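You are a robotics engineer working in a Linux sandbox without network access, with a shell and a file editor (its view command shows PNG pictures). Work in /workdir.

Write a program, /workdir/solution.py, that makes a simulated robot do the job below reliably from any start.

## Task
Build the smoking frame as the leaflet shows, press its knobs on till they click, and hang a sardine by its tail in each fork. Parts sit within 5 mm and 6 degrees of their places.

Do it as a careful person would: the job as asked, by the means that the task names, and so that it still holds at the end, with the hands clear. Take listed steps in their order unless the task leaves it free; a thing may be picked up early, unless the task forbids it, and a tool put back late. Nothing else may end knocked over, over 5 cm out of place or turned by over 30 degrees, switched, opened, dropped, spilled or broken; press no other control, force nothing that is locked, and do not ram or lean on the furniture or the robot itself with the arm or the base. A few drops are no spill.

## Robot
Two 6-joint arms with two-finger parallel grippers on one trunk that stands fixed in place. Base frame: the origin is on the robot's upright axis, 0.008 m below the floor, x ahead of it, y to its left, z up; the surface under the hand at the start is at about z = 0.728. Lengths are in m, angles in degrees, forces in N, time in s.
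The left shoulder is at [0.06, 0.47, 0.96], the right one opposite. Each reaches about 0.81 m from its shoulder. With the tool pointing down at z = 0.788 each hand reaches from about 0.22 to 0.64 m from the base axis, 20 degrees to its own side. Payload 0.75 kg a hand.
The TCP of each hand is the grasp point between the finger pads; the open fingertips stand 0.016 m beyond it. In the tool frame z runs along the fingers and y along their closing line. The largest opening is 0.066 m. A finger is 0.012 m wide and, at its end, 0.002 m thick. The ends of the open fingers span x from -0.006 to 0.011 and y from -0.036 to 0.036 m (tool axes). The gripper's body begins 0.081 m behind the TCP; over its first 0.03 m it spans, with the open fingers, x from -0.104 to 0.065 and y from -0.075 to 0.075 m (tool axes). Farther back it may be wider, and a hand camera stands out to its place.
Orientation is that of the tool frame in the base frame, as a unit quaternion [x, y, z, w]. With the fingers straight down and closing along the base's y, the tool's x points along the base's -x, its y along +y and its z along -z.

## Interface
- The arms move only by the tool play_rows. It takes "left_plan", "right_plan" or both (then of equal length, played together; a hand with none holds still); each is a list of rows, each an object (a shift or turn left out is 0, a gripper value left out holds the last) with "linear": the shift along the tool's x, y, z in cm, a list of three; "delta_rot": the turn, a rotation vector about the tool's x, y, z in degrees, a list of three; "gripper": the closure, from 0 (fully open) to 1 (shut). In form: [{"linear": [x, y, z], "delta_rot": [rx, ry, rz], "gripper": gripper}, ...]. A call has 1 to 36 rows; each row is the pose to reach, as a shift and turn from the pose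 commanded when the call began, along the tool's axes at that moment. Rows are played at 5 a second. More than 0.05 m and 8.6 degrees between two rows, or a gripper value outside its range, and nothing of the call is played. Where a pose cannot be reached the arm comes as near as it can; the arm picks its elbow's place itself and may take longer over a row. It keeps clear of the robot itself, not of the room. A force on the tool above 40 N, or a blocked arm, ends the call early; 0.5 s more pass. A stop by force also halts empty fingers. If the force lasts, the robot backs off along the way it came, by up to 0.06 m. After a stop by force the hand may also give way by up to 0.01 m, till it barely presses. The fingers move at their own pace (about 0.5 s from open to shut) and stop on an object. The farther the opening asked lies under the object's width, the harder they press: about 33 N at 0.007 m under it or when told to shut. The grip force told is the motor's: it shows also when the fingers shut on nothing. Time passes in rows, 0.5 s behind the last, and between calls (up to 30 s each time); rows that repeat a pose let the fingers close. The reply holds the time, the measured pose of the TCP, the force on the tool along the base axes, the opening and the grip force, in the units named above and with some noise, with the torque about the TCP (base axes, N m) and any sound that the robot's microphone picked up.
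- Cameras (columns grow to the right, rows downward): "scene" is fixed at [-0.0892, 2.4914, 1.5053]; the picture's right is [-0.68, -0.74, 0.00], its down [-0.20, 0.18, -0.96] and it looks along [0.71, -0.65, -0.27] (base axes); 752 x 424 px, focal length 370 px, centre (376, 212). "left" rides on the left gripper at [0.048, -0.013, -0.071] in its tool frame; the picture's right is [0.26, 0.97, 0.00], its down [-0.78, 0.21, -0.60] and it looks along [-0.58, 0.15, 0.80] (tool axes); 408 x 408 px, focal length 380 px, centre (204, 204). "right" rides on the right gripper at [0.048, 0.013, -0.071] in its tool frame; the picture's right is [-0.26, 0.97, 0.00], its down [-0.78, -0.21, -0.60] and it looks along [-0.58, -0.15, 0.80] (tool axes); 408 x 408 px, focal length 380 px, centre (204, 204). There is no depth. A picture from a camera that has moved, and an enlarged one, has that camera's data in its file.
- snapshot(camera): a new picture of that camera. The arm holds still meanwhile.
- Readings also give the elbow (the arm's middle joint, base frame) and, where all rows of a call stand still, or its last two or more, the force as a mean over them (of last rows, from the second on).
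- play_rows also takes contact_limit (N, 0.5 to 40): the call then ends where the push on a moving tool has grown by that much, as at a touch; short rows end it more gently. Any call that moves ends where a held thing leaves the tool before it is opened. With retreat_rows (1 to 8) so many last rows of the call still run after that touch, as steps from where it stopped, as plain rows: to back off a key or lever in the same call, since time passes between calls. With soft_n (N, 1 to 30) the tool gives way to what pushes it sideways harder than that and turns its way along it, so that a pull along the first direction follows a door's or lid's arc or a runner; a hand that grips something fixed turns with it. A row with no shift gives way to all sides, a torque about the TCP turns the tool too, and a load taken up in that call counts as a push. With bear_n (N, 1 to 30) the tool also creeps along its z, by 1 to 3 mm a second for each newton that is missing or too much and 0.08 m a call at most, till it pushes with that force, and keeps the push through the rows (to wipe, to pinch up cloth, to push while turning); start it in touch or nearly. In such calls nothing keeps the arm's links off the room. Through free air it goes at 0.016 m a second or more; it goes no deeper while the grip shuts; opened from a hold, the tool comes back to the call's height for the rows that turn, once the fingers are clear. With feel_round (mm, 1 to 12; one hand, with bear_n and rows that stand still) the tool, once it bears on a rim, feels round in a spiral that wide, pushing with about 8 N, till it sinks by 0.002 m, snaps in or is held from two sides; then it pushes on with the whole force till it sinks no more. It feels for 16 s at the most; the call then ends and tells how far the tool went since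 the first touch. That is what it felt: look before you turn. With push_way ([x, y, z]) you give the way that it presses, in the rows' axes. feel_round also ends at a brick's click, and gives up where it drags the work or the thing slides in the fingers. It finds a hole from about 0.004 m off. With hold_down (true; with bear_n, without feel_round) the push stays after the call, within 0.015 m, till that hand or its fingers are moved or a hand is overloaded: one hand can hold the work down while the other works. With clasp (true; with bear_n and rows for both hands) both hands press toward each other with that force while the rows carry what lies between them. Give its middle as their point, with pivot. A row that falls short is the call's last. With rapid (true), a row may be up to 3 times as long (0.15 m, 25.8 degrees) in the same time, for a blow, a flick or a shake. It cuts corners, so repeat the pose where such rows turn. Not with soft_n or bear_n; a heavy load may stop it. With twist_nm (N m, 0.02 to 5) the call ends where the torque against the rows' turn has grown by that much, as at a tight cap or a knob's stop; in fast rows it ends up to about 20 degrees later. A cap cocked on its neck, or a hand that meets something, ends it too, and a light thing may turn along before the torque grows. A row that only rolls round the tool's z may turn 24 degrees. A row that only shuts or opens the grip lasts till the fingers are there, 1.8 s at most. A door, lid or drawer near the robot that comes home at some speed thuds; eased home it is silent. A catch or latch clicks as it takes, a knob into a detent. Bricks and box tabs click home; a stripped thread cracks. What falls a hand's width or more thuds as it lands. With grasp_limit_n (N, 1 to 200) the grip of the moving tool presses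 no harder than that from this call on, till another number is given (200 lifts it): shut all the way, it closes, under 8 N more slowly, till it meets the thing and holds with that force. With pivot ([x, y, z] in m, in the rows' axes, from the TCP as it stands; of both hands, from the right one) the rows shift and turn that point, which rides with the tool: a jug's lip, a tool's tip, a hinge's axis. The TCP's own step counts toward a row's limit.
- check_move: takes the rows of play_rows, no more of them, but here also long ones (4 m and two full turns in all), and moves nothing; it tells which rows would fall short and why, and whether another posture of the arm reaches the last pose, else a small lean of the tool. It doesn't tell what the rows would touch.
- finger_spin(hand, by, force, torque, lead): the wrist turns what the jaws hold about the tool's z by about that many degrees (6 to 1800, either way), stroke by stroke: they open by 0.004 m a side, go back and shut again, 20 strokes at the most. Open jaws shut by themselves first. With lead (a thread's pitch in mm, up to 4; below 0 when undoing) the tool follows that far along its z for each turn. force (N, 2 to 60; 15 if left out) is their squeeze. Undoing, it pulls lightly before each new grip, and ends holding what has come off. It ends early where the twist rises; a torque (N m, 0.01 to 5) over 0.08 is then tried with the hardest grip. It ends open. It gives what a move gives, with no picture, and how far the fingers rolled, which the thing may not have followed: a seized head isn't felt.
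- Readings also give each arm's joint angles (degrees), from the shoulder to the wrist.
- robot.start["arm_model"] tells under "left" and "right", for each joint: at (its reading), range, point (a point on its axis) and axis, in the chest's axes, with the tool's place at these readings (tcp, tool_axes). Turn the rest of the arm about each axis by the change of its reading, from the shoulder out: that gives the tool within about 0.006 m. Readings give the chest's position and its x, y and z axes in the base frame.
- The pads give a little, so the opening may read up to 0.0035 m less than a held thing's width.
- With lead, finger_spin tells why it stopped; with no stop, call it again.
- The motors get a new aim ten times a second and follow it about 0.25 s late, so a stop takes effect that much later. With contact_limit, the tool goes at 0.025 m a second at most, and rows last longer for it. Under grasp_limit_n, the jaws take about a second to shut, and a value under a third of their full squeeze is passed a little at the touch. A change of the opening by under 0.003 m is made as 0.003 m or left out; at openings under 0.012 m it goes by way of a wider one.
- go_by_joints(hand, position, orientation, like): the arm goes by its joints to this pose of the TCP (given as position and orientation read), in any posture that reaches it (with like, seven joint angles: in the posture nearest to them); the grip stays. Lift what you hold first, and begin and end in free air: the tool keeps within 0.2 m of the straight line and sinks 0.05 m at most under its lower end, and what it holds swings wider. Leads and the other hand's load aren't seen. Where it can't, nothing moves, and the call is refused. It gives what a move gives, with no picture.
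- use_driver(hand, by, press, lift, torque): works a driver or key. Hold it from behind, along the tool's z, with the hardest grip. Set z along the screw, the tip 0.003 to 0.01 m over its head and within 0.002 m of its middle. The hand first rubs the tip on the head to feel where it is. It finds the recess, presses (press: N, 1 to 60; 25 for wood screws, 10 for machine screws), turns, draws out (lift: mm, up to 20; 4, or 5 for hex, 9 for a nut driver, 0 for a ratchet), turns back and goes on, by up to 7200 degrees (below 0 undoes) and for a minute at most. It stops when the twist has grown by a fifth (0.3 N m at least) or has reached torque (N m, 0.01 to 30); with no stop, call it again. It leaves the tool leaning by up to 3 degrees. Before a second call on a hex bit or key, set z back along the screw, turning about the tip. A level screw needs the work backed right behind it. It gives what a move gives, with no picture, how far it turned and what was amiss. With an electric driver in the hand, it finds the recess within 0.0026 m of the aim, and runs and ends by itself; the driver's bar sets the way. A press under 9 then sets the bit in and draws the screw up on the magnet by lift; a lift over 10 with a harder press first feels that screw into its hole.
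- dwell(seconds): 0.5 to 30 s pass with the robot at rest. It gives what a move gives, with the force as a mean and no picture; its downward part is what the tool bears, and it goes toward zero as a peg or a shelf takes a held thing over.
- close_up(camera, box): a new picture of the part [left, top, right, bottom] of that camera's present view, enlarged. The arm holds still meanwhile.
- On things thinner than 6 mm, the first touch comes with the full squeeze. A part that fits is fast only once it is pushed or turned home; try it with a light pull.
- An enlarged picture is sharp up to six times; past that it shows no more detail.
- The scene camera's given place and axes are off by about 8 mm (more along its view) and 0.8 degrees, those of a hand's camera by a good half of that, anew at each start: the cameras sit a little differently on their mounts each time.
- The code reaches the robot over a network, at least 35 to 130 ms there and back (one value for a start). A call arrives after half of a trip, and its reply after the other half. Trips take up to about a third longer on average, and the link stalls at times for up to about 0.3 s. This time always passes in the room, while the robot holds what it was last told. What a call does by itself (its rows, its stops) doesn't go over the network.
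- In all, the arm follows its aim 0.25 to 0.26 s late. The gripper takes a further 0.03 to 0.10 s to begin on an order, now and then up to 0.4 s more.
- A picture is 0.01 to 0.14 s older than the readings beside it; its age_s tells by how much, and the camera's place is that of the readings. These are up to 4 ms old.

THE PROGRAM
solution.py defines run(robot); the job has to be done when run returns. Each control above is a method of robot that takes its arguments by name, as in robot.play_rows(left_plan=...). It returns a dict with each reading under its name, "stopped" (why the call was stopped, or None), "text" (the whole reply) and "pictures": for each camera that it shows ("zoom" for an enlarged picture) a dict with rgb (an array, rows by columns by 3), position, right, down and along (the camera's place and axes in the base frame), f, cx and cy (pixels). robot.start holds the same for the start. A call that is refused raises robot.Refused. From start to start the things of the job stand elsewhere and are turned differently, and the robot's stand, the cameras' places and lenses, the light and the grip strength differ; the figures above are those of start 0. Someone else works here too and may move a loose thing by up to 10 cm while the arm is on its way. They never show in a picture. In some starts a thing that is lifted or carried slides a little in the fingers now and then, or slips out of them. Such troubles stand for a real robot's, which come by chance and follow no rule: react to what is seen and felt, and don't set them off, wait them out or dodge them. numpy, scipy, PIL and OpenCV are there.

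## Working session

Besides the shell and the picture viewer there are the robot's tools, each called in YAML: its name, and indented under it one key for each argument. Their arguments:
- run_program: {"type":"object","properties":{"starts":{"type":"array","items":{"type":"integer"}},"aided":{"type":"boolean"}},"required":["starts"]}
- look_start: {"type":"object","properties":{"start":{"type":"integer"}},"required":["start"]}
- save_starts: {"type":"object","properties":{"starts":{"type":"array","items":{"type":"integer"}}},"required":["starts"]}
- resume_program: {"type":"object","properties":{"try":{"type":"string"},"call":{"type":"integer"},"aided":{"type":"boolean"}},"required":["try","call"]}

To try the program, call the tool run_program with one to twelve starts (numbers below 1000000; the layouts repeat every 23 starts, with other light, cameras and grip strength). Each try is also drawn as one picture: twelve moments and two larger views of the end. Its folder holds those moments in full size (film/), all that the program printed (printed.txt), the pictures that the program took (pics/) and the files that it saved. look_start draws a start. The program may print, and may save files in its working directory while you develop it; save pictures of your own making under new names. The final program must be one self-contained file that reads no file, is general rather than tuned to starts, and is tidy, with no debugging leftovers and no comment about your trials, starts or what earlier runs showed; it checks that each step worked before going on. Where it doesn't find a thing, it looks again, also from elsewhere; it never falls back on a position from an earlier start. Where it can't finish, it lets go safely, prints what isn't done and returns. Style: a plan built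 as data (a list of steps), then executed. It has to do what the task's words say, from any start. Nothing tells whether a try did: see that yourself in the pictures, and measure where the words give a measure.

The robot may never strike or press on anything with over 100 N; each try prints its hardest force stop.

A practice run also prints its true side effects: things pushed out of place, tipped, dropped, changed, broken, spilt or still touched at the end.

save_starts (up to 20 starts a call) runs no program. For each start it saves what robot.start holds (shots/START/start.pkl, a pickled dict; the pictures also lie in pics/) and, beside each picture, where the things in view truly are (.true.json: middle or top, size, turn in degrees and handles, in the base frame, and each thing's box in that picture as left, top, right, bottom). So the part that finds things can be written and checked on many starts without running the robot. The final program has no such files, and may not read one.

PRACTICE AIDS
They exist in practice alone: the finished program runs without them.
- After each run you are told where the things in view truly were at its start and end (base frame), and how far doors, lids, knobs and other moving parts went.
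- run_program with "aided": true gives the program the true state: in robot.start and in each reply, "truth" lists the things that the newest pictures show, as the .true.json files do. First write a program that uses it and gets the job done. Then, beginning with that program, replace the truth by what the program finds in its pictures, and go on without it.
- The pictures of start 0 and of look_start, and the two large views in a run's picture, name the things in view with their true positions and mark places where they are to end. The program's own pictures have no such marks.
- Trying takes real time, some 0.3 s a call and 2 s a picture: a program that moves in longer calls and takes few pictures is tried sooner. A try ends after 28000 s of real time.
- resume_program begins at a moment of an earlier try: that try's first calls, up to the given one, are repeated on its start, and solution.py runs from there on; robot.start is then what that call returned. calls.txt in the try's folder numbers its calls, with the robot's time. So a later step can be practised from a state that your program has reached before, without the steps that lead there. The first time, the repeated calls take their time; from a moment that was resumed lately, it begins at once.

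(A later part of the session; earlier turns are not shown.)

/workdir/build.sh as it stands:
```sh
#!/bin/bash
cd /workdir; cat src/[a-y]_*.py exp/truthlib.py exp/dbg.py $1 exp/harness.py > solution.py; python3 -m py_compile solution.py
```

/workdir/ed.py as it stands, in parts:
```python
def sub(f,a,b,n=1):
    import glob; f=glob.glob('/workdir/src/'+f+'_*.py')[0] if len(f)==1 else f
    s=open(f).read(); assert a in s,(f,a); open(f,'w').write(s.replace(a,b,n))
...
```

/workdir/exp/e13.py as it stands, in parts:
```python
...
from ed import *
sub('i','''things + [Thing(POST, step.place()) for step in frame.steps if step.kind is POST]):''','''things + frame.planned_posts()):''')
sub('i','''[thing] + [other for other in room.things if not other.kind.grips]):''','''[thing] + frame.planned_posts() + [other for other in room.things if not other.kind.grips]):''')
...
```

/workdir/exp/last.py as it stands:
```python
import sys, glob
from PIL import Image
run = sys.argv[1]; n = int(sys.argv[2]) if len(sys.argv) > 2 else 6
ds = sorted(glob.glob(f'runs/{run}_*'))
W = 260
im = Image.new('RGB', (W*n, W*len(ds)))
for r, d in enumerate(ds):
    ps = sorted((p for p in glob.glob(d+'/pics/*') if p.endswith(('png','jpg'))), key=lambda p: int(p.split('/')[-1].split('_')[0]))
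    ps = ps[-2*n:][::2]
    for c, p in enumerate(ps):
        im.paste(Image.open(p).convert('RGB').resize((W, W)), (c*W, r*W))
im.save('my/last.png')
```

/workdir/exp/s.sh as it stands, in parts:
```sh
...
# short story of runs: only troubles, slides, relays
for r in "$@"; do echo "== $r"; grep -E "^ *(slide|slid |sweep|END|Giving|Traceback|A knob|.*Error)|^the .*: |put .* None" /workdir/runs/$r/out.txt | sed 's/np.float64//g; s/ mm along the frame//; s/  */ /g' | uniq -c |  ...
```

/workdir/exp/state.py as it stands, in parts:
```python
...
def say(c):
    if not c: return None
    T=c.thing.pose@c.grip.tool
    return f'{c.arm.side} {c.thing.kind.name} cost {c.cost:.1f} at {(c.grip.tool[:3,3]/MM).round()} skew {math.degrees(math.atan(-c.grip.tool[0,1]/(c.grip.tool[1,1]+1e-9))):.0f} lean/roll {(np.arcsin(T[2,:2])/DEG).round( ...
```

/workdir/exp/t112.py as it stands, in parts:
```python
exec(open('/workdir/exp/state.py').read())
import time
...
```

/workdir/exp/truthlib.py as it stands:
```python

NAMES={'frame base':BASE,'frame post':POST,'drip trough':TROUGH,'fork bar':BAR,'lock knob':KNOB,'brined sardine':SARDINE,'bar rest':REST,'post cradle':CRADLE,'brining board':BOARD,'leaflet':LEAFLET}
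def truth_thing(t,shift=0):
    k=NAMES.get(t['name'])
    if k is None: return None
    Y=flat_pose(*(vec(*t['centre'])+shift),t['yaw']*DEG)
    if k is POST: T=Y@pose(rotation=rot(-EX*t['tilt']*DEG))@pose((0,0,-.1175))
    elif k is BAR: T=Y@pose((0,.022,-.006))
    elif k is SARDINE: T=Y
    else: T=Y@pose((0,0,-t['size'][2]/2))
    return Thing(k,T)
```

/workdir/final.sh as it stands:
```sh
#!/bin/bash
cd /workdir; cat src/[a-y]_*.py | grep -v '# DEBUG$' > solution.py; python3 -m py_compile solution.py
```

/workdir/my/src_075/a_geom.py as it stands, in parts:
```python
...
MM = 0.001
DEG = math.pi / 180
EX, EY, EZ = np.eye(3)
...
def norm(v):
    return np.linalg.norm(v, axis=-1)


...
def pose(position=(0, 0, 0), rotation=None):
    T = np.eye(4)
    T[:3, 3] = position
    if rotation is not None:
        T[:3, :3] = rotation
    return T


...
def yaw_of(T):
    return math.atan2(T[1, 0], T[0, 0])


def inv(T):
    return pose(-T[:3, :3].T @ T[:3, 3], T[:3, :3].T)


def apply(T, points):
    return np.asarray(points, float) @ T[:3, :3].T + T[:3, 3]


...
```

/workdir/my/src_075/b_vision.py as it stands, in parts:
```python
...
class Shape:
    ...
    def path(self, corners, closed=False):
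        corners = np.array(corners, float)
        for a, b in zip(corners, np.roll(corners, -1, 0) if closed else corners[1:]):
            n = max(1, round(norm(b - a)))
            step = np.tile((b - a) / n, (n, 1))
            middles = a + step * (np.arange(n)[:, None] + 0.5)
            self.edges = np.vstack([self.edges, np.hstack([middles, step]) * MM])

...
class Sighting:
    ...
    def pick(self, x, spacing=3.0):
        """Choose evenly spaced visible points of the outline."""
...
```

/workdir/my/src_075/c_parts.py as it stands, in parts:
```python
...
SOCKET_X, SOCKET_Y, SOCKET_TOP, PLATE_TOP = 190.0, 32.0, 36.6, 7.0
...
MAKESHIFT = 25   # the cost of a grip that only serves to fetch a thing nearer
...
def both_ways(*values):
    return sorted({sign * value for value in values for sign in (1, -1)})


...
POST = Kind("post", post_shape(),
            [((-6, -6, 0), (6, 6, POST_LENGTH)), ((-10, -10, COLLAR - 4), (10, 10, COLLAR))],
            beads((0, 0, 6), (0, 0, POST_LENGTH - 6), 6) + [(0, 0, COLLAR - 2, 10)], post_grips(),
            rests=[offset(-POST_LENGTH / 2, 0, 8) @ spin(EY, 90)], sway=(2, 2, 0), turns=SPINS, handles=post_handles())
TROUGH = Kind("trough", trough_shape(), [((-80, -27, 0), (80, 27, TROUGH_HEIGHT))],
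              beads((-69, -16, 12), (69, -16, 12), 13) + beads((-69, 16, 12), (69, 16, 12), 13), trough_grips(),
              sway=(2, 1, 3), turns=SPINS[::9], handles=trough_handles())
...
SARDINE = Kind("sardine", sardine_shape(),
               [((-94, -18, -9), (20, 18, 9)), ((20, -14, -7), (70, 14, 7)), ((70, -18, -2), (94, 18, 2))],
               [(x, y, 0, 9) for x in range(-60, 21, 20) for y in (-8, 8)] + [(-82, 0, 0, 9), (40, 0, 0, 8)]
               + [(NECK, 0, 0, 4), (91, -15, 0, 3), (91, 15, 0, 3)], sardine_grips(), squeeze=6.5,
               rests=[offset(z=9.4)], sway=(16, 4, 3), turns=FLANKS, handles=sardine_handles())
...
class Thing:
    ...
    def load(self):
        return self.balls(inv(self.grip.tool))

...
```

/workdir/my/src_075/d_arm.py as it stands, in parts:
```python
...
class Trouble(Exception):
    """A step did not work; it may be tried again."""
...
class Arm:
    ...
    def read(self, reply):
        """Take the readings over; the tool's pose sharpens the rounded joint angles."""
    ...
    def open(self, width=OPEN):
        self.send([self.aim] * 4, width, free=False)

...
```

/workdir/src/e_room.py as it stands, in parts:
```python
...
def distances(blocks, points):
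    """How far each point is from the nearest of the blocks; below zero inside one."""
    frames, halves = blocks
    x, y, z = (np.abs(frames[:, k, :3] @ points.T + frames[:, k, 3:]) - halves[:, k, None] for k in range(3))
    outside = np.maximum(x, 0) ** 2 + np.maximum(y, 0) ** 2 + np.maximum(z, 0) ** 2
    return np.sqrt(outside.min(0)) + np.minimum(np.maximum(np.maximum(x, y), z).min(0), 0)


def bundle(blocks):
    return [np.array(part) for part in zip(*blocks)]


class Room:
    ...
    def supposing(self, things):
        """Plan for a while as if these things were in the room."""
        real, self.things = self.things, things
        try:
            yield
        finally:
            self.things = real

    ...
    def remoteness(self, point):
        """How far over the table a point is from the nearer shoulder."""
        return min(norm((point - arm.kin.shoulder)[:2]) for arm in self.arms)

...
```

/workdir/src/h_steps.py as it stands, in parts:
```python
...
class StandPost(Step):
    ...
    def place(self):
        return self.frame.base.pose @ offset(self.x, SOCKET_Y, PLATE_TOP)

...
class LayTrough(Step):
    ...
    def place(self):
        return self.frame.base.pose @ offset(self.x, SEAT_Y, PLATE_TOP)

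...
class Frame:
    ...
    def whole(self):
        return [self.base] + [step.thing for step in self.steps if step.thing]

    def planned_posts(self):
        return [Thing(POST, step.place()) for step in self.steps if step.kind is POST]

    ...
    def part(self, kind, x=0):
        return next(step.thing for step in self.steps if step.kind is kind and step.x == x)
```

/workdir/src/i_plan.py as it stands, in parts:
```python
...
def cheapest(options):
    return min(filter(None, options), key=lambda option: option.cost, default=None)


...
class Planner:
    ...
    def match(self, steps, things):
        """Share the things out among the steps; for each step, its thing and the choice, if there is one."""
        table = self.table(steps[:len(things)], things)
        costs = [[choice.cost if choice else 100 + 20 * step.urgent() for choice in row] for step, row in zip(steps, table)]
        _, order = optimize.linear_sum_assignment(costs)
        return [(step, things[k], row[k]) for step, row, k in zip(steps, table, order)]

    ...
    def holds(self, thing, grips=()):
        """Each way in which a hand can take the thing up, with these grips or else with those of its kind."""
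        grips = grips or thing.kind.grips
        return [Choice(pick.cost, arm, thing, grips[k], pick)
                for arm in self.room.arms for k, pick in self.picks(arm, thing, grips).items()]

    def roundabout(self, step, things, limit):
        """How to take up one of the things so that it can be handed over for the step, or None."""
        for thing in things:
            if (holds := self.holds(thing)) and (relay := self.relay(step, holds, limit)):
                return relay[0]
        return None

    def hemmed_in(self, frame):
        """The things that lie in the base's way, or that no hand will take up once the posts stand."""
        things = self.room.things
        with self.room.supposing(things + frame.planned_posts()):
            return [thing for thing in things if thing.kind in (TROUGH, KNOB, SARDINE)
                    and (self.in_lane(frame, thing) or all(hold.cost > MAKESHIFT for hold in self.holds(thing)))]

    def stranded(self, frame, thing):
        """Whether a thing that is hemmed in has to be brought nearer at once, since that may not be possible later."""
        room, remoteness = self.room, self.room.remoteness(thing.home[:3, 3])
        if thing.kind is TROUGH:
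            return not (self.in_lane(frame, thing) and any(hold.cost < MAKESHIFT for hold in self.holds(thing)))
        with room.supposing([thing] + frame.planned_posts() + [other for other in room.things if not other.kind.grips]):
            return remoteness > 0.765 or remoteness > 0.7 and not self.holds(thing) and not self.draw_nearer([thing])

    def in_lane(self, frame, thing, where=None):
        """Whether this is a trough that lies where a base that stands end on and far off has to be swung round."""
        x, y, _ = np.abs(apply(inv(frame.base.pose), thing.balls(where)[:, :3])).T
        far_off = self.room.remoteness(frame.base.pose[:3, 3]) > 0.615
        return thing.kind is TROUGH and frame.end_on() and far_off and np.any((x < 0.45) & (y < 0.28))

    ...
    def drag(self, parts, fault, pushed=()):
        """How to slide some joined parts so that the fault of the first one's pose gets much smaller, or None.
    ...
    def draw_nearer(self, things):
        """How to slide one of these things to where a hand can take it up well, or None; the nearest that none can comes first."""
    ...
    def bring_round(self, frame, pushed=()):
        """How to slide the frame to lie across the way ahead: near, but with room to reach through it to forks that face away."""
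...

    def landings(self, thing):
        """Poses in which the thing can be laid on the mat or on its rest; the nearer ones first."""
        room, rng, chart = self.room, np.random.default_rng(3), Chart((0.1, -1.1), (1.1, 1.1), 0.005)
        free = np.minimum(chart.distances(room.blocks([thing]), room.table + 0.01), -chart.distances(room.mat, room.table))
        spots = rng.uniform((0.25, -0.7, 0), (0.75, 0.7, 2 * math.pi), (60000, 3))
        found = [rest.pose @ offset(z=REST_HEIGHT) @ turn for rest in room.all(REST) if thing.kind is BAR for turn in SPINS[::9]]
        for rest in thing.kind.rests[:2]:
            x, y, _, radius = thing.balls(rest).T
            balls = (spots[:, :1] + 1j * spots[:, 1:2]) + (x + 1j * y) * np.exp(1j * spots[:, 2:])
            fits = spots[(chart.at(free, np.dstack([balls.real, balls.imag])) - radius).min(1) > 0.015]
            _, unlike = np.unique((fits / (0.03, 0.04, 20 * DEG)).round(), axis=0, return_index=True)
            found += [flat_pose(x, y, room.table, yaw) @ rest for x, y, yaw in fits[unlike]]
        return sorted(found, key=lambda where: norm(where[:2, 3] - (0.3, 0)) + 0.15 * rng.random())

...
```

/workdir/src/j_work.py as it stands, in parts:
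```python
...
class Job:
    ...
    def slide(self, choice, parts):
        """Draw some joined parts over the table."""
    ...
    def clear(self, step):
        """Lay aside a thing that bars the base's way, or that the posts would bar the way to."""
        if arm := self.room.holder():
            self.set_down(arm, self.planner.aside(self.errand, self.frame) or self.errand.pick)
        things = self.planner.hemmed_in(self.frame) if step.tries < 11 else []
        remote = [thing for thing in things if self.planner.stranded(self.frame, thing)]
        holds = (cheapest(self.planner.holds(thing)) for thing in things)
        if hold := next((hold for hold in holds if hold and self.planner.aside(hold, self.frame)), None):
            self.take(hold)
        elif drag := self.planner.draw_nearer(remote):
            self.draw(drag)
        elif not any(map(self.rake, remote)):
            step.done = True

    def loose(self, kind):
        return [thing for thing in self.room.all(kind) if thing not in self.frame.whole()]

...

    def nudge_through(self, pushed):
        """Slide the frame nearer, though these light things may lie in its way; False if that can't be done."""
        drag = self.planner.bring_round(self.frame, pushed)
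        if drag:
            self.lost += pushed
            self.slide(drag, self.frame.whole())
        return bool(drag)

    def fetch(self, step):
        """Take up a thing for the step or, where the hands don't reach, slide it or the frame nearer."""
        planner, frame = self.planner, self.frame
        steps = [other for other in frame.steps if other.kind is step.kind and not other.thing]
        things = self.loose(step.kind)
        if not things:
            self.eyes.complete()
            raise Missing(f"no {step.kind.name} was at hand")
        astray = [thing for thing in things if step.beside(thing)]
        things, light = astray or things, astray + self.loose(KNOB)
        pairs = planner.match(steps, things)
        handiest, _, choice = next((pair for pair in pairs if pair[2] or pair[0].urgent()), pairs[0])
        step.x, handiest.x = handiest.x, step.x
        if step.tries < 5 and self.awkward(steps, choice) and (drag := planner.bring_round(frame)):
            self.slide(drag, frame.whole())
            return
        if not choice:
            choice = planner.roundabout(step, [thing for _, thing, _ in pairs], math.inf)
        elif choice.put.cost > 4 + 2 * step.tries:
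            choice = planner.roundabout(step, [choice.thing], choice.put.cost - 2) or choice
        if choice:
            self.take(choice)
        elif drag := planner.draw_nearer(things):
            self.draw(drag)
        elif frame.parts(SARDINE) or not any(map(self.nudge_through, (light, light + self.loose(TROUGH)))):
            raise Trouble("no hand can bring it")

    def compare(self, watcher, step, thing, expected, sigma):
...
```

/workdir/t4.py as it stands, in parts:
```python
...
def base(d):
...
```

```bash
cd /workdir && cp my/src_075/h_steps.py src/ && cat > exp/e14.py <<'EOF'
import sys; sys.path.insert(0,'/workdir')
from ed import *
sub('i','''things + frame.planned_posts()):''','''things + [Thing(POST, step.place()) for step in frame.steps if step.kind is POST]):''')
s=open('src/i_plan.py').read()
a=s.index('    def stranded(');b=s.index('    def in_lane(')
s=s[:a]+'''    def remote(self, frame, thing):
        """Whether a thing that is hemmed in has to be brought nearer before the posts stand."""
        if thing.kind is TROUGH:
            return not (self.in_lane(frame, thing) and any(hold.cost < MAKESHIFT for hold in self.holds(thing)))
        return self.room.remoteness(thing.home[:3, 3]) > 0.765

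'''+s[b:]
open('src/i_plan.py','w').write(s)
sub('j','self.planner.stranded(','self.planner.remote(')
sub('i','''    def landings(self, thing):
''','''    def make_way(self, frame, thing):
        """How to slide the frame out of an arm's way to a thing, but no farther off; None if that is no help."""
        room, parts = self.room, frame.whole()
        with room.supposing([other for other in room.things if other not in parts]):
            choice = cheapest(self.holds(thing)) or self.draw_nearer([thing])
        if not choice:
            return None
        balls = np.vstack([room.balls(choice.arm, q, choice.grip.opening) for q in choice.pick.postures[:2]])
        blocks = bundle([b for part in parts for b in part.blocks()])

        def fault(where):
            gaps = distances(blocks, apply(frame.base.pose @ inv(where), balls[:, :3])) - balls[:, 3]
            far = max(room.remoteness(apply(where, x * MM * EX)) for x in both_ways(SOCKET_X))
            return 400 * norm(np.maximum(0.03 - gaps, 0)) + 1000 * max(far - 0.66, 0)
        return self.drag(parts, fault)

    def landings(self, thing):
''')
s=open('src/j_work.py').read()
a=s.index('    def nudge_through(');b=s.index('    def fetch(')
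s=s[:a]+'''    def shift_frame(self, things, light):
        """Slide the frame nearer, though light things may lie in its way, or else out of the way to one of the things."""
        planner, frame = self.planner, self.frame
        for pushed in () if frame.parts(SARDINE) else (light, light + self.loose(TROUGH)):
            if drag := planner.bring_round(frame, pushed):
                self.lost += pushed
                return self.slide(drag, frame.whole())
        for thing in things:
            if drag := planner.make_way(frame, thing):
                return self.slide(drag, frame.whole())
        raise Trouble("no hand can bring it")

'''+s[b:]
open('src/j_work.py','w').write(s)
sub('j','''        elif frame.parts(SARDINE) or not any(map(self.nudge_through, (light, light + self.loose(TROUGH)))):
            raise Trouble("no hand can bring it")
''','''        else:
            self.shift_frame(things, light)
''')
EOF
python3 exp/e14.py 2>&1 | tail -3; cat > exp/t117.py <<'EOF'
__name__='x';exec(open('/workdir/exp/t112.py').read())
s=next(s for s in F.steps if s.kind is SARDINE and not s.thing)
for i in range(6):
    t0=time.time()
    if P.holds(t): print('holds',say(P.match([s],[t])[0][2]),say(P.roundabout(s,[t],math.inf)));break
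    c=P.draw_nearer([t]);parts=[t]
    if not c: c=P.make_way(F,t);parts=F.whole()
    if not c: print('none');break
    T=c.thing.pose@c.grip.tool;ch=T@c.pick.way[-1]@inv(T);ch[2,3]=0
    for p in parts: p.pose=ch@p.pose
    print(say(c),parts[0].pose[:2,3],yaw_of(parts[0].pose)/DEG,round(time.time()-t0,1))
EOF
timeout 400 python3 exp/t117.py 2>&1 | sed 's/np.float64//g;s/array//g' | tail -30
```

```text
right post cost 23.3 at [-1. -8. 54.] skew 80 lean/roll [48. -0.] q [-12.  66.  45.  51.  46. 102.] n 12 [ 0.606 -0.461] -58.65916279213743 1.7
right post cost 2.3 at [-3. -6. 57.] skew 60 lean/roll [-60.   0.] q [ 32.  36. 120.  43. -41. -19.] n 8 [ 0.634 -0.448] -70.3335844384404 1.7
right sardine cost 17.1 at [-69.   5.  17.] skew -25 lean/roll [-47. -16.] q [  30.   68.   47. -132.  -21.  101.] n 12 [ 0.577 -0.065] 88.20245140117031 0.7
right sardine cost 4.1 at [-60.   2.   7.] skew -42 lean/roll [-30.   0.] q [ 32.  52.  72.  15.  28. -26.] n 6 [ 0.552 -0.022] 88.20245140117068 1.8
holds None right sardine cost 3.8 at [-38.   0.  10.] skew -0 lean/roll [-30.  -1.] q [ 33.  64.  47.  29.  54. -70.]
```

```bash
cd /workdir && python3 -c "
import pickle;L,B=pickle.load(open('my/lay.pkl','rb'))
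for s in sorted(B):
    if s%23 in (18,22) and B[s] is not None: print(s,s%23,B[s][:2,3].round(2))"; echo 'MAXN=2600;MAXT=1000' > exp/big.py; ./build.sh exp/big.py
```

```text
18 18 [0.62 0.29]
22 22 [ 0.68 -0.18]
41 18 [0.62 0.29]
45 22 [ 0.59 -0.52]
64 18 [0.62 0.29]
68 22 [ 0.63 -0.13]
87 18 [ 0.6  -0.06]
91 22 [ 0.59 -0.52]
110 18 [ 0.6  -0.06]
114 22 [ 0.59 -0.52]
1605 18 [0.62 0.29]
```

run_program:
  starts: [120933]
  aided: true

```text
start 120933: the program ran to its end; ended at 3653 s after 1648 calls; force stops 0; side effects: none; picture: runs/077_start120933/film.png
truly, at the start (base frame, m): frame base middle [0.697, -0.435, 0.748], turned -19.0 degrees; frame post middle [0.356, 0.086, 0.748], turned -11.0 degrees; drip trough middle [0.483, -0.174, 0.742], turned -175.0 degrees; frame post middle [0.289, -0.682, 0.748], turned 172.0 degrees; drip trough middle [0.427, -0.424, 0.742], turned -102.0 degrees; fork bar middle [0.33, -0.292, 0.749], turned -96.0 degrees; brined sardine middle [0.531, 0.057, 0.749], turned -87.0 degrees; brined sardine middle [0.591, 0.007, 0.749], turned 85.0 degrees; brined sardine middle [0.657, 0.003, 0.749], turned 88.0 degrees; brined sardine middle [0.425, -0.671, 0.749], turned -96.0 degrees; brined sardine middle [0.49, -0.681, 0.749], turned -101.0 degrees; brined sardine middle [0.659, -0.684, 0.739], turned 87.0 degrees; lock knob middle [0.423, 0.014, 0.745], turned -68.0 degrees; lock knob middle [0.365, -0.56, 0.745], turned -92.0 degrees; bar rest middle [0.35, -0.294, 0.737], turned -96.0 degrees; post cradle middle [0.352, 0.074, 0.739], turned -101.0 degrees
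truly, at the end (base frame, m): frame base middle [0.698, -0.356, 0.748], turned -75.0 degrees; frame post middle [0.679, -0.165, 0.855], turned -92.0 degrees; drip trough middle [0.708, -0.441, 0.75], turned 105.0 degrees; frame post middle [0.775, -0.532, 0.855], turned -47.0 degrees; drip trough middle [0.666, -0.277, 0.75], turned 105.0 degrees; fork bar middle [0.704, -0.355, 0.953], turned -75.0 degrees; brined sardine middle [0.722, -0.38, 0.884], turned -142.0 degrees; brined sardine middle [0.707, -0.324, 0.884], turned 141.0 degrees; brined sardine middle [0.734, -0.437, 0.884], turned -132.0 degrees; brined sardine middle [0.678, -0.211, 0.884], turned -129.0 degrees; brined sardine middle [0.692, -0.268, 0.884], turned -133.0 degrees; brined sardine middle [0.751, -0.492, 0.884], turned -134.0 degrees; lock knob middle [0.678, -0.166, 0.972], turned -111.0 degrees; lock knob middle [0.774, -0.533, 0.972], turned -83.0 degrees
```

```bash
cd /workdir; ./final.sh; cp solution.py my/final_3.py; python3 exp/lint.py 2>&1 | tail -4; ls -l --time-style=full-iso runs/077_start120933 runs/076_start120933 | cut -c24-; grep "slide\|END\|slid \|: " runs/077_start120933/out.txt | cut -c1-150; uptime; ps aux --sort=-%cpu | head -4 | cut -c1-160; diff my/final_2.py my/final_3.py
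```

```text
unused arg spots bar 2179
unused arg spots knob 2200
long []


t    17955 1970-01-01 00:00:00.000000000 +0000 calls.txt
t     4096 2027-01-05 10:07:44.101648153 +0000 film
t  1429518 1970-01-01 00:00:00.000000000 +0000 film.png
t 16161695 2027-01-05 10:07:05.169646511 +0000 imgs.pkl
t  3736689 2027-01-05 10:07:05.161646511 +0000 log.pkl
t    25708 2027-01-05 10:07:05.113646509 +0000 out.txt
t    20480 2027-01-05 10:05:45.172273593 +0000 pics
t        0 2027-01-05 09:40:36.235776558 +0000 printed.txt
t   163913 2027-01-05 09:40:35.913077127 +0000 solution.py



t    38328 1970-01-01 00:00:00.000000000 +0000 calls.txt
t     4096 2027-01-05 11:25:34.273845133 +0000 film
t  1609545 1970-01-01 00:00:00.000000000 +0000 film.png
t 26691033 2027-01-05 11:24:38.385842776 +0000 imgs.pkl
t  7939163 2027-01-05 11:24:38.381842776 +0000 log.pkl
t    37050 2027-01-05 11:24:38.293842772 +0000 out.txt
t    36864 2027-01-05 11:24:26.625802957 +0000 pics
t        0 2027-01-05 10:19:11.817677160 +0000 printed.txt
t   165874 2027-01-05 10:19:11.441235391 +0000 solution.py
  slide right base 85.8 [-189.   34.   35.] [0. 0.] [ 16.  43.  82.  -0.  54. -26.] call 193
  slid [ 0.6901 -0.3708  0.7279] -35.52485033558128
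  slide right base 73.4 [ 36. -41.  27.] [-30.   0.] [ 11.  62.  52. -28.  47.  60.] call 225
  slid [ 0.6349 -0.3886  0.7282] -40.85645938055263
  slide right base 65.4 [ 76. -41.  27.] [-30.   0.] [  7.  55.  67. -34.  43.  71.] call 255
  slid [ 0.6161 -0.3958  0.7276] -46.431656236447104
  slide right sardine 3.8 [44.  3. 15.] [-28.2879   8.2199] [ -8.  59.  60. -32.  44.  82.] call 804
  slid [ 0.615  -0.6794  0.7372] 87.10061942177127
  slide PUSH left sardine 5.9 [-17.  -9.  31.] [41. 67. 42. -1. 26.  2.] call 887
  slide right post 45.8 [ 1.  6. 57.] [-60.  -0.] [ 35.  36. 122.  29. -41. -11.] call 985
  slid [ 0.6904 -0.3744  0.7272] -75.20972463530153
  slide right post 45.8 [ 1.  6. 57.] [-60.  -0.] [ 40.  57.  72.  90. -41. -62.] call 1027
  slid [ 0.6996 -0.3525  0.7273] -71.53194965171781
  slide right post 46.1 [ 1.  6. 57.] [-60.  -0.] [ 39.  65.  55. 102. -45. -74.] call 1064
  slid [ 0.6975 -0.3525  0.7268] -72.18088807938727
  slide right post 46.8 [ 1.  6. 57.] [-60.  -0.] [ 39.  64.  56. 101. -45. -73.] call 1096
  slid [ 0.6982 -0.3527  0.7275] -72.0021699776193
  slide right post 46.8 [ 1.  6. 57.] [-60.  -0.] [ 39.  64.  56. 101. -45. -73.] call 1126
  slid [ 0.6978 -0.3525  0.7274] -72.02390960190729
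  slide right post 47.0 [ 1.  6. 57.] [-60.  -0.] [ 39.  64.  56. 101. -45. -74.] call 1156
  slid [ 0.6974 -0.3527  0.7273] -72.19117585827574
  slide right post 48.1 [ 1.  6. 57.] [-60.  -0.] [ 39.  64.  57. 100. -44. -72.] call 1187
  slid [ 0.6978 -0.3525  0.7272] -72.04219238703888
  slide right post 48.0 [ 1.  6. 57.] [-60.  -0.] [ 39.  65.  56. 100. -45. -73.] call 1218
  slid [ 0.6988 -0.3527  0.7269] -71.94218963758864
  slide right post 48.8 [ 1.  6. 57.] [-60.  -0.] [ 39.  65.  56. 100. -45. -73.] call 1247
  slid [ 0.699  -0.3528  0.7267] -72.09594360195624
  slide right post 47.3 [ 2.  9. 52.] [60.  0.] [ 39.  65.  55. -79.  45. -74.] call 1277
  slid [ 0.6995 -0.3523  0.7273] -72.47673398623411
  slide right post 46.8 [ 1.  6. 57.] [-60.  -0.] [ 39.  65.  53. 103. -46. -76.] call 1309
  slid [ 0.7002 -0.352   0.7273] -72.57669669070938
  slide right post 47.2 [ 1.  6. 57.] [-60.  -0.] [ 39.  65.  53. 103. -46. -76.] call 1345
  slid [ 0.6995 -0.3524  0.7276] -72.88212769255199
  slide right post 49.8 [ 1.  6. 57.] [-60.  -0.] [ 39.  65.  54. 101. -46. -74.] call 1383
the sardine at +87 mm along the frame: a straight move is out of reach
the sardine at +87 mm along the frame: a straight move is out of reach
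  slide right post 50.6 [ 1.  6. 57.] [-60.  -0.] [ 39.  65.  54. 101. -46. -74.] call 1389
the sardine at +87 mm along the frame: a straight move is out of reach
the sardine at +87 mm along the frame: a straight move is out of reach
  slide right post 50.5 [ 1.  8. 54.] [48.  0.] [ 37.  65.  49. -56.  45. -95.] call 1392
  slid [ 0.7034 -0.352   0.7277] -72.66584857643973
  slide right post 48.1 [ 1.  8. 54.] [48.  0.] [ 37.  66.  45. -54.  47. -97.] call 1421
  slid [ 0.7034 -0.3519  0.7269] -73.48792739947403
  slide right post 50.7 [ 2.  9. 52.] [60.  0.] [ 39.  68.  49. -75.  47. -78.] call 1447
  slid [ 0.7059 -0.3518  0.7272] -74.06982595756271
  slide right sardine 26.4 [-69.   5.  17.] [-47.4204 -14.5795] [  30.   68.   47. -133.  -21.  101.] call 1484
  slid [ 0.5737 -0.0667  0.7476] 88.08430521790928
END 1648 cpu 561
 11:27:29 up 1 day, 12:49,  0 users,  load average: 0.01, 0.08, 0.09
USER       PID %CPU %MEM    VSZ   RSS TTY      STAT START   TIME COMMAND
root         1  0.5  0.3  69076 15872 ?        S<Ll Jan03  11:28 /process_api --firecracker-init --addr 0.0.0.0:2024 --max-ws-buffer-size 32768 --block-local-co
root     14991  0.3  0.0      0     0 ?        I    03:16   1:56 [kdamond.0]
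1339a1340,1348
>     @contextlib.contextmanager
>     def supposing(self, things):
>         """Plan for a while as if these things were in the room."""
>         real, self.things = self.things, things
>         try:
>             yield
>         finally:
>             self.things = real
> 
2464,2468c2473,2481
<         self.room.things = things + [Thing(POST, step.place()) for step in frame.steps if step.kind is POST]
<         found = [thing for thing in things if thing.kind in (TROUGH, KNOB, SARDINE)
<                  and (self.in_lane(frame, thing) or all(hold.cost > MAKESHIFT for hold in self.holds(thing)))]
<         self.room.things = things
<         return found
---
>         with self.room.supposing(things + [Thing(POST, step.place()) for step in frame.steps if step.kind is POST]):
>             return [thing for thing in things if thing.kind in (TROUGH, KNOB, SARDINE)
>                     and (self.in_lane(frame, thing) or all(hold.cost > MAKESHIFT for hold in self.holds(thing)))]
> 
>     def remote(self, frame, thing):
>         """Whether a thing that is hemmed in has to be brought nearer before the posts stand."""
>         if thing.kind is TROUGH:
>             return not (self.in_lane(frame, thing) and any(hold.cost < MAKESHIFT for hold in self.holds(thing)))
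>         return self.room.remoteness(thing.home[:3, 3]) > 0.765
2663a2677,2692
>     def make_way(self, frame, thing):
>         """How to slide the frame out of an arm's way to a thing, but no farther off; None if that is no help."""
>         room, parts = self.room, frame.whole()
>         with room.supposing([other for other in room.things if other not in parts]):
>             choice = cheapest(self.holds(thing)) or self.draw_nearer([thing])
>         if not choice:
>             return None
>         balls = np.vstack([room.balls(choice.arm, q, choice.grip.opening) for q in choice.pick.postures[:2]])
>         blocks = bundle([b for part in parts for b in part.blocks()])
> 
>         def fault(where):
>             gaps = distances(blocks, apply(frame.base.pose @ inv(where), balls[:, :3])) - balls[:, 3]
>             far = max(room.remoteness(apply(where, x * MM * EX)) for x in both_ways(SOCKET_X))
>             return 400 * norm(np.maximum(0.03 - gaps, 0)) + 1000 * max(far - 0.66, 0)
>         return self.drag(parts, fault)
> 
2825c2854
<         remote = [thing for thing in things if thing.kind is TROUGH or self.room.remoteness(thing.home[:3, 3]) > 0.765]
---
>         remote = [thing for thing in things if self.planner.remote(self.frame, thing)]
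2844a2874,2885
>     def shift_frame(self, things, light):
>         """Slide the frame nearer, though light things may lie in its way, or else out of the way to one of the things."""
>         planner, frame = self.planner, self.frame
>         for pushed in () if frame.parts(SARDINE) else (light, light + self.loose(TROUGH)):
>             if drag := planner.bring_round(frame, pushed):
>                 self.lost += pushed
>                 return self.slide(drag, frame.whole())
>         for thing in things:
>             if drag := planner.make_way(frame, thing):
>                 return self.slide(drag, frame.whole())
>         raise Trouble("no hand can bring it")
> 
2869,2871d2909
<         elif not frame.parts(SARDINE) and (drag := planner.bring_round(frame, light)):
<             self.lost += light
<             self.slide(drag, frame.whole())
2873c2911
<             raise Trouble("no hand can bring it")
---
>             self.shift_frame(things, light)
```

View /workdir/runs/077_start120933/film.png

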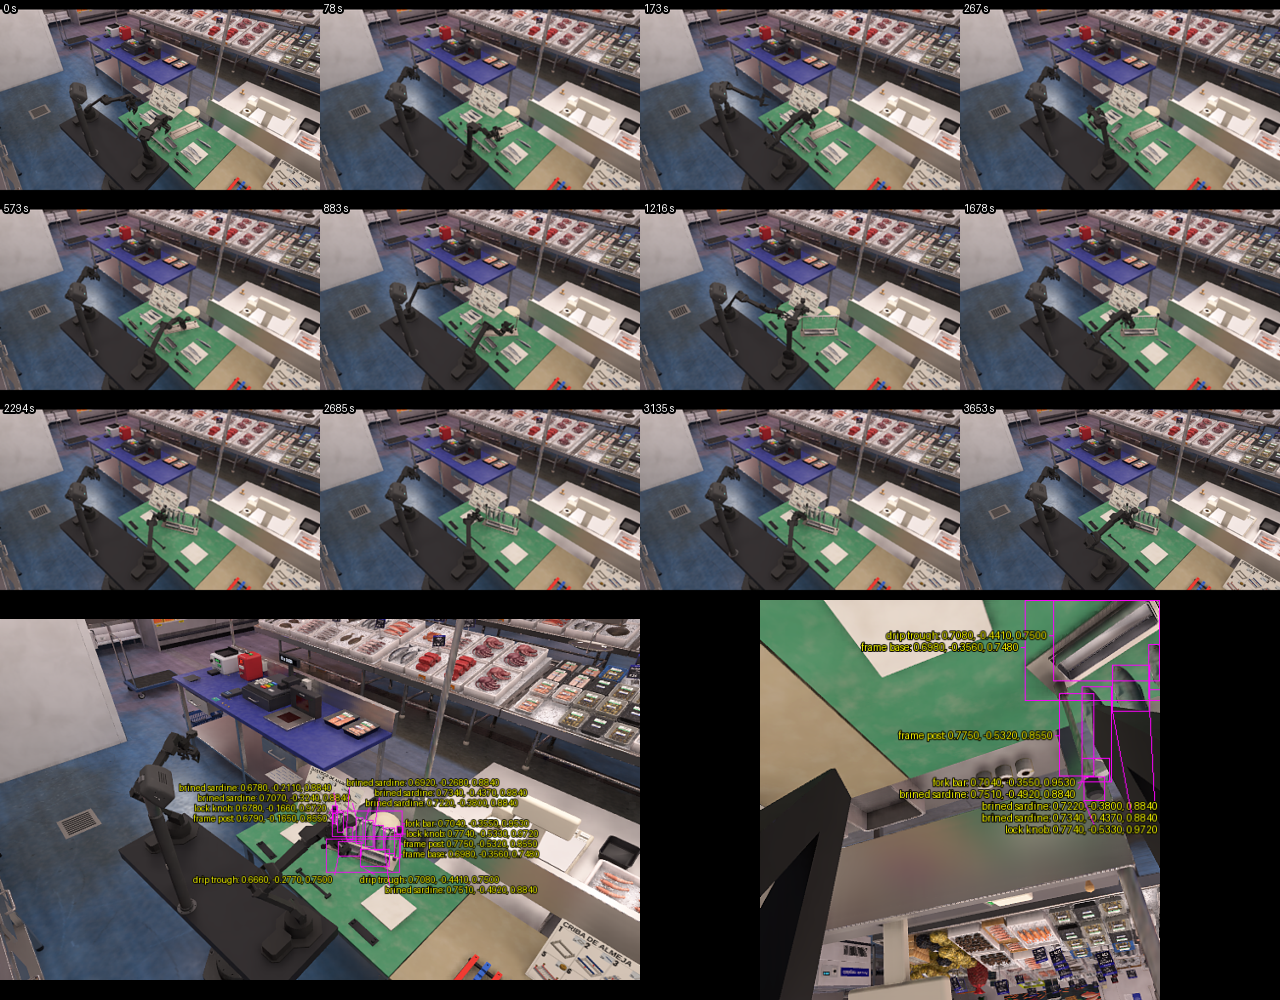

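```bash
cd /workdir && cp -r src my/src_077 && cp my/src_075/*.py src/ && ./final.sh && cmp solution.py my/final_2.py && cmp solution.py runs/075_start655542/solution.py && echo identical; python3 -m py_compile solution.py; grep -n -i "debug\|truth\|pickle\|/workdir\|imwrite\|trial\|earlier run" solution.py; grep -n "print(" solution.py | cut -c1-120; for d in runs/07[2-5]_*; do sed "s|^|${d##*start}: |" $d/printed.txt | cut -c1-135 | uniq -c; done; python3 exp/last.py 075 2>&1 | tail -3
cat > exp/meas2.py <<'EOF'
s=open('exp/meas.py').read()
exec(s.split('D = {')[0])
D={
510026:("0.536 0.065 0.729 -90","t 0.526 0.151 0.73;p 0.568 -0.125 0.836;t 0.525 -0.022 0.73;b 0.543 0.065 0.934;k 0.567 -0.125 0.952"),
510027:("0.555 0.224 0.748 97","p 0.502 0.409 0.855;t 0.576 0.139 0.75;p 0.548 0.031 0.855;t 0.554 0.309 0.75;b 0.549 0.223 0.953;k 0.504 0.409 0.972;k 0.55 0.032 0.972"),
510028:("0.49 -0.001 0.733 -81","p 0.492 0.192 0.84;t 0.469 0.082 0.735;p 0.548 -0.184 0.84;t 0.493 -0.086 0.735;b 0.496 0 0.938;k 0.49 0.191 0.957;k 0.546 -0.184 0.957"),
510029:("0.535 -0.071 0.729 -96","p 0.585 0.115 0.836;t 0.534 0.016 0.731;p 0.547 -0.263 0.836;t 0.517 -0.155 0.731;b 0.542 -0.072 0.934;k 0.583 0.115 0.953;k 0.545 -0.263 0.953"),
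733101:("0.502 -0.412 0.734 -61","p 0.621 -0.564 0.841;t 0.453 -0.343 0.735;p 0.436 -0.232 0.841;t 0.535 -0.494 0.735;b 0.507 -0.409 0.939;k 0.619 -0.565 0.957"),
842217:("0.542 0.298 0.746 -92","p 0.579 0.487 0.853;t 0.529 0.212 0.748;p 0.567 0.108 0.853;t 0.535 0.385 0.748;b 0.549 0.298 0.951;k 0.565 0.108 0.97;k 0.577 0.487 0.97"),
964408:("0.494 -0.09 0.735 -150","p 0.345 -0.212 0.842;t 0.562 -0.038 0.737;p 0.673 -0.021 0.842;t 0.413 -0.126 0.737;b 0.497 -0.096 0.94;k 0.672 -0.02 0.959;k 0.344 -0.211 0.959"),
377215:("0.488 -0.057 0.742 -96","t 0.487 0.029 0.743;p 0.497 -0.25 0.849;t 0.47 -0.143 0.743;b 0.496 -0.058 0.947;k 0.539 0.128 0.965;k 0.496 -0.249 0.965"),
655542:("0.476 0.039 0.73 -91","t 0.467 0.124 0.732;t 0.463 -0.046 0.732;b 0.483 0.039 0.935")}
exec('for n,'+s.split('for n,')[1])
EOF
python3 exp/meas2.py
```

```text
identical
3039:            print(f"{step}: no click was heard, but it gives way no further")
3081:                print(f"{step}: {trouble}")
3088:                print("A knob has come loose")
3107:        print(f"Giving up: {trouble!r}")
3110:        print(f"Not done: {step}")
      1 510007: the trough at +86 mm along the frame: the trough is not in the left hand
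      1 510013: the trough at -86 mm along the frame: the trough is not in the left hand
      1 510015: the trough at -86 mm along the frame: stopped in row 3 (left hand): the held thing left the tool; the commanded pose is now the
      1 510017: the trough at -86 mm along the frame: the trough is not to be seen where it was expected
      1 510017: the sardine at -145 mm along the frame: stopped in row 5 (left hand): the held thing left the tool; the commanded pose is now t
      1 510022: the trough at +86 mm along the frame: the trough is not to be seen where it was expected
      1 510023: the trough at +86 mm along the frame: stopped in row 6 (left hand): the held thing left the tool; the commanded pose is now the
      1 510024: the fork bar at +0 mm along the frame: it has shifted in the hand
      1 510026: the trough at -86 mm along the frame: it lies elsewhere
      1 510026: the trough at -86 mm along the frame: it has shifted in the hand
     14 120933: the sardine at +145 mm along the frame: no hand can bring it
      1 120933: Giving up: Trouble('the sardine at +145 mm along the frame keeps failing')
      1 120933: Not done: the sardine at +145 mm along the frame
      1 120933: Not done: the return of the boards
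      1 120933: Not done: the last look at the sardines
      1 377215: the sardine at -145 mm along the frame: stopped in row 5 (left hand): the held thing left the tool; the commanded pose is now t
      1 510029: the trough at -86 mm along the frame: the trough is not in the left hand
      1 655542: the trough at -86 mm along the frame: it sits askew
      1 733101: the fork bar at +0 mm along the frame: stopped in row 8 (right hand): the held thing left the tool; the commanded pose is now t
      2 733101: the fork bar at +0 mm along the frame: it has shifted in the hand
      1 733101: the fork bar at +0 mm along the frame: stopped in row 7 (right hand): the held thing left the tool; the commanded pose is now t
      1 964408: the clearing of the frame's surroundings: stopped in row 7 (left hand): the held thing left the tool; the commanded pose is now
510026 b(0,7,205) k(190,31,223) p(190,32,107) t(-86,-10,1) t(87,-11,1)
510027 b(0,6,205) k(-190,28,224) k(190,28,224) p(-191,30,107) p(190,30,107) t(-87,-10,2) t(84,-9,2)
510028 b(0,6,205) k(-190,30,224) k(190,27,224) p(-190,32,107) p(190,29,107) t(-85,-8,2) t(84,-10,2)
510029 b(0,7,205) k(-190,28,224) k(190,30,224) p(-190,30,107) p(190,32,107) t(-86,-10,2) t(85,-9,2)
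733101 b(0,6,205) k(191,28,223) p(-189,30,107) p(191,30,107) t(-84,-9,1) t(88,-11,1)
842217 b(0,7,205) k(-190,28,224) k(189,30,224) p(-190,30,107) p(189,32,107) t(-87,-10,2) t(86,-10,2)
964408 b(0,7,205) k(-189,28,224) k(190,30,224) p(-190,30,107) p(190,31,107) t(-85,-11,2) t(88,-9,2)
377215 b(0,8,205) k(-189,31,223) k(190,28,223) p(191,29,107) t(-85,-10,1) t(87,-9,1)
655542 b(0,7,205) t(-85,-10,2) t(85,-12,2)
```

View /workdir/my/last.png

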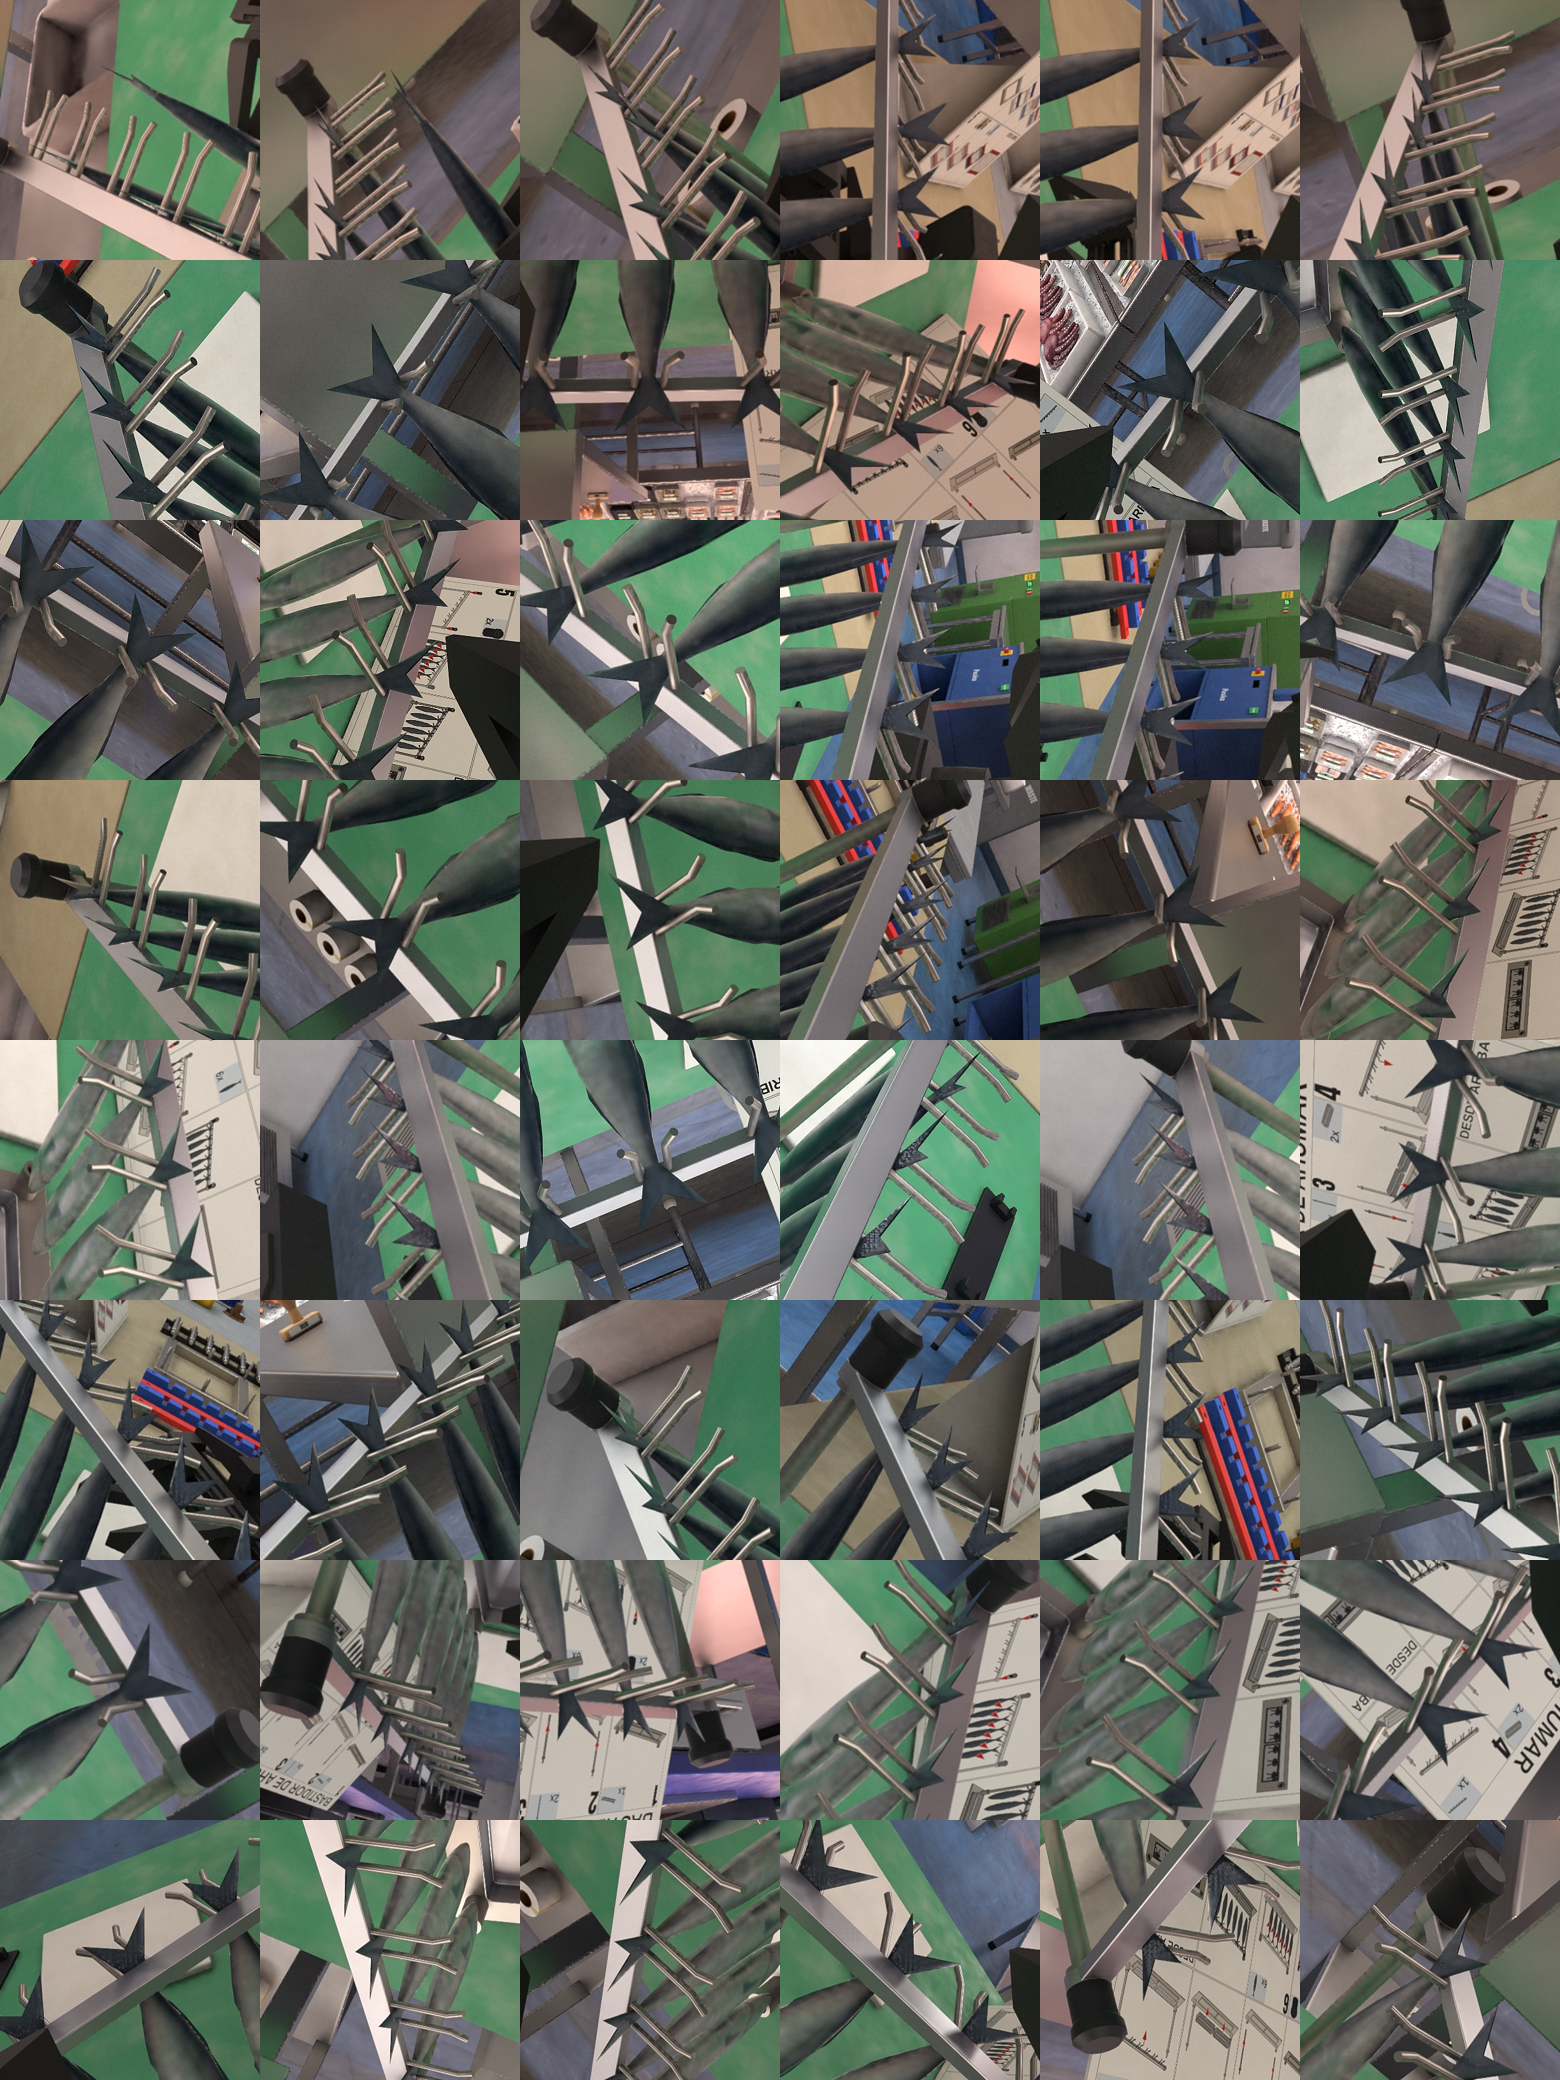

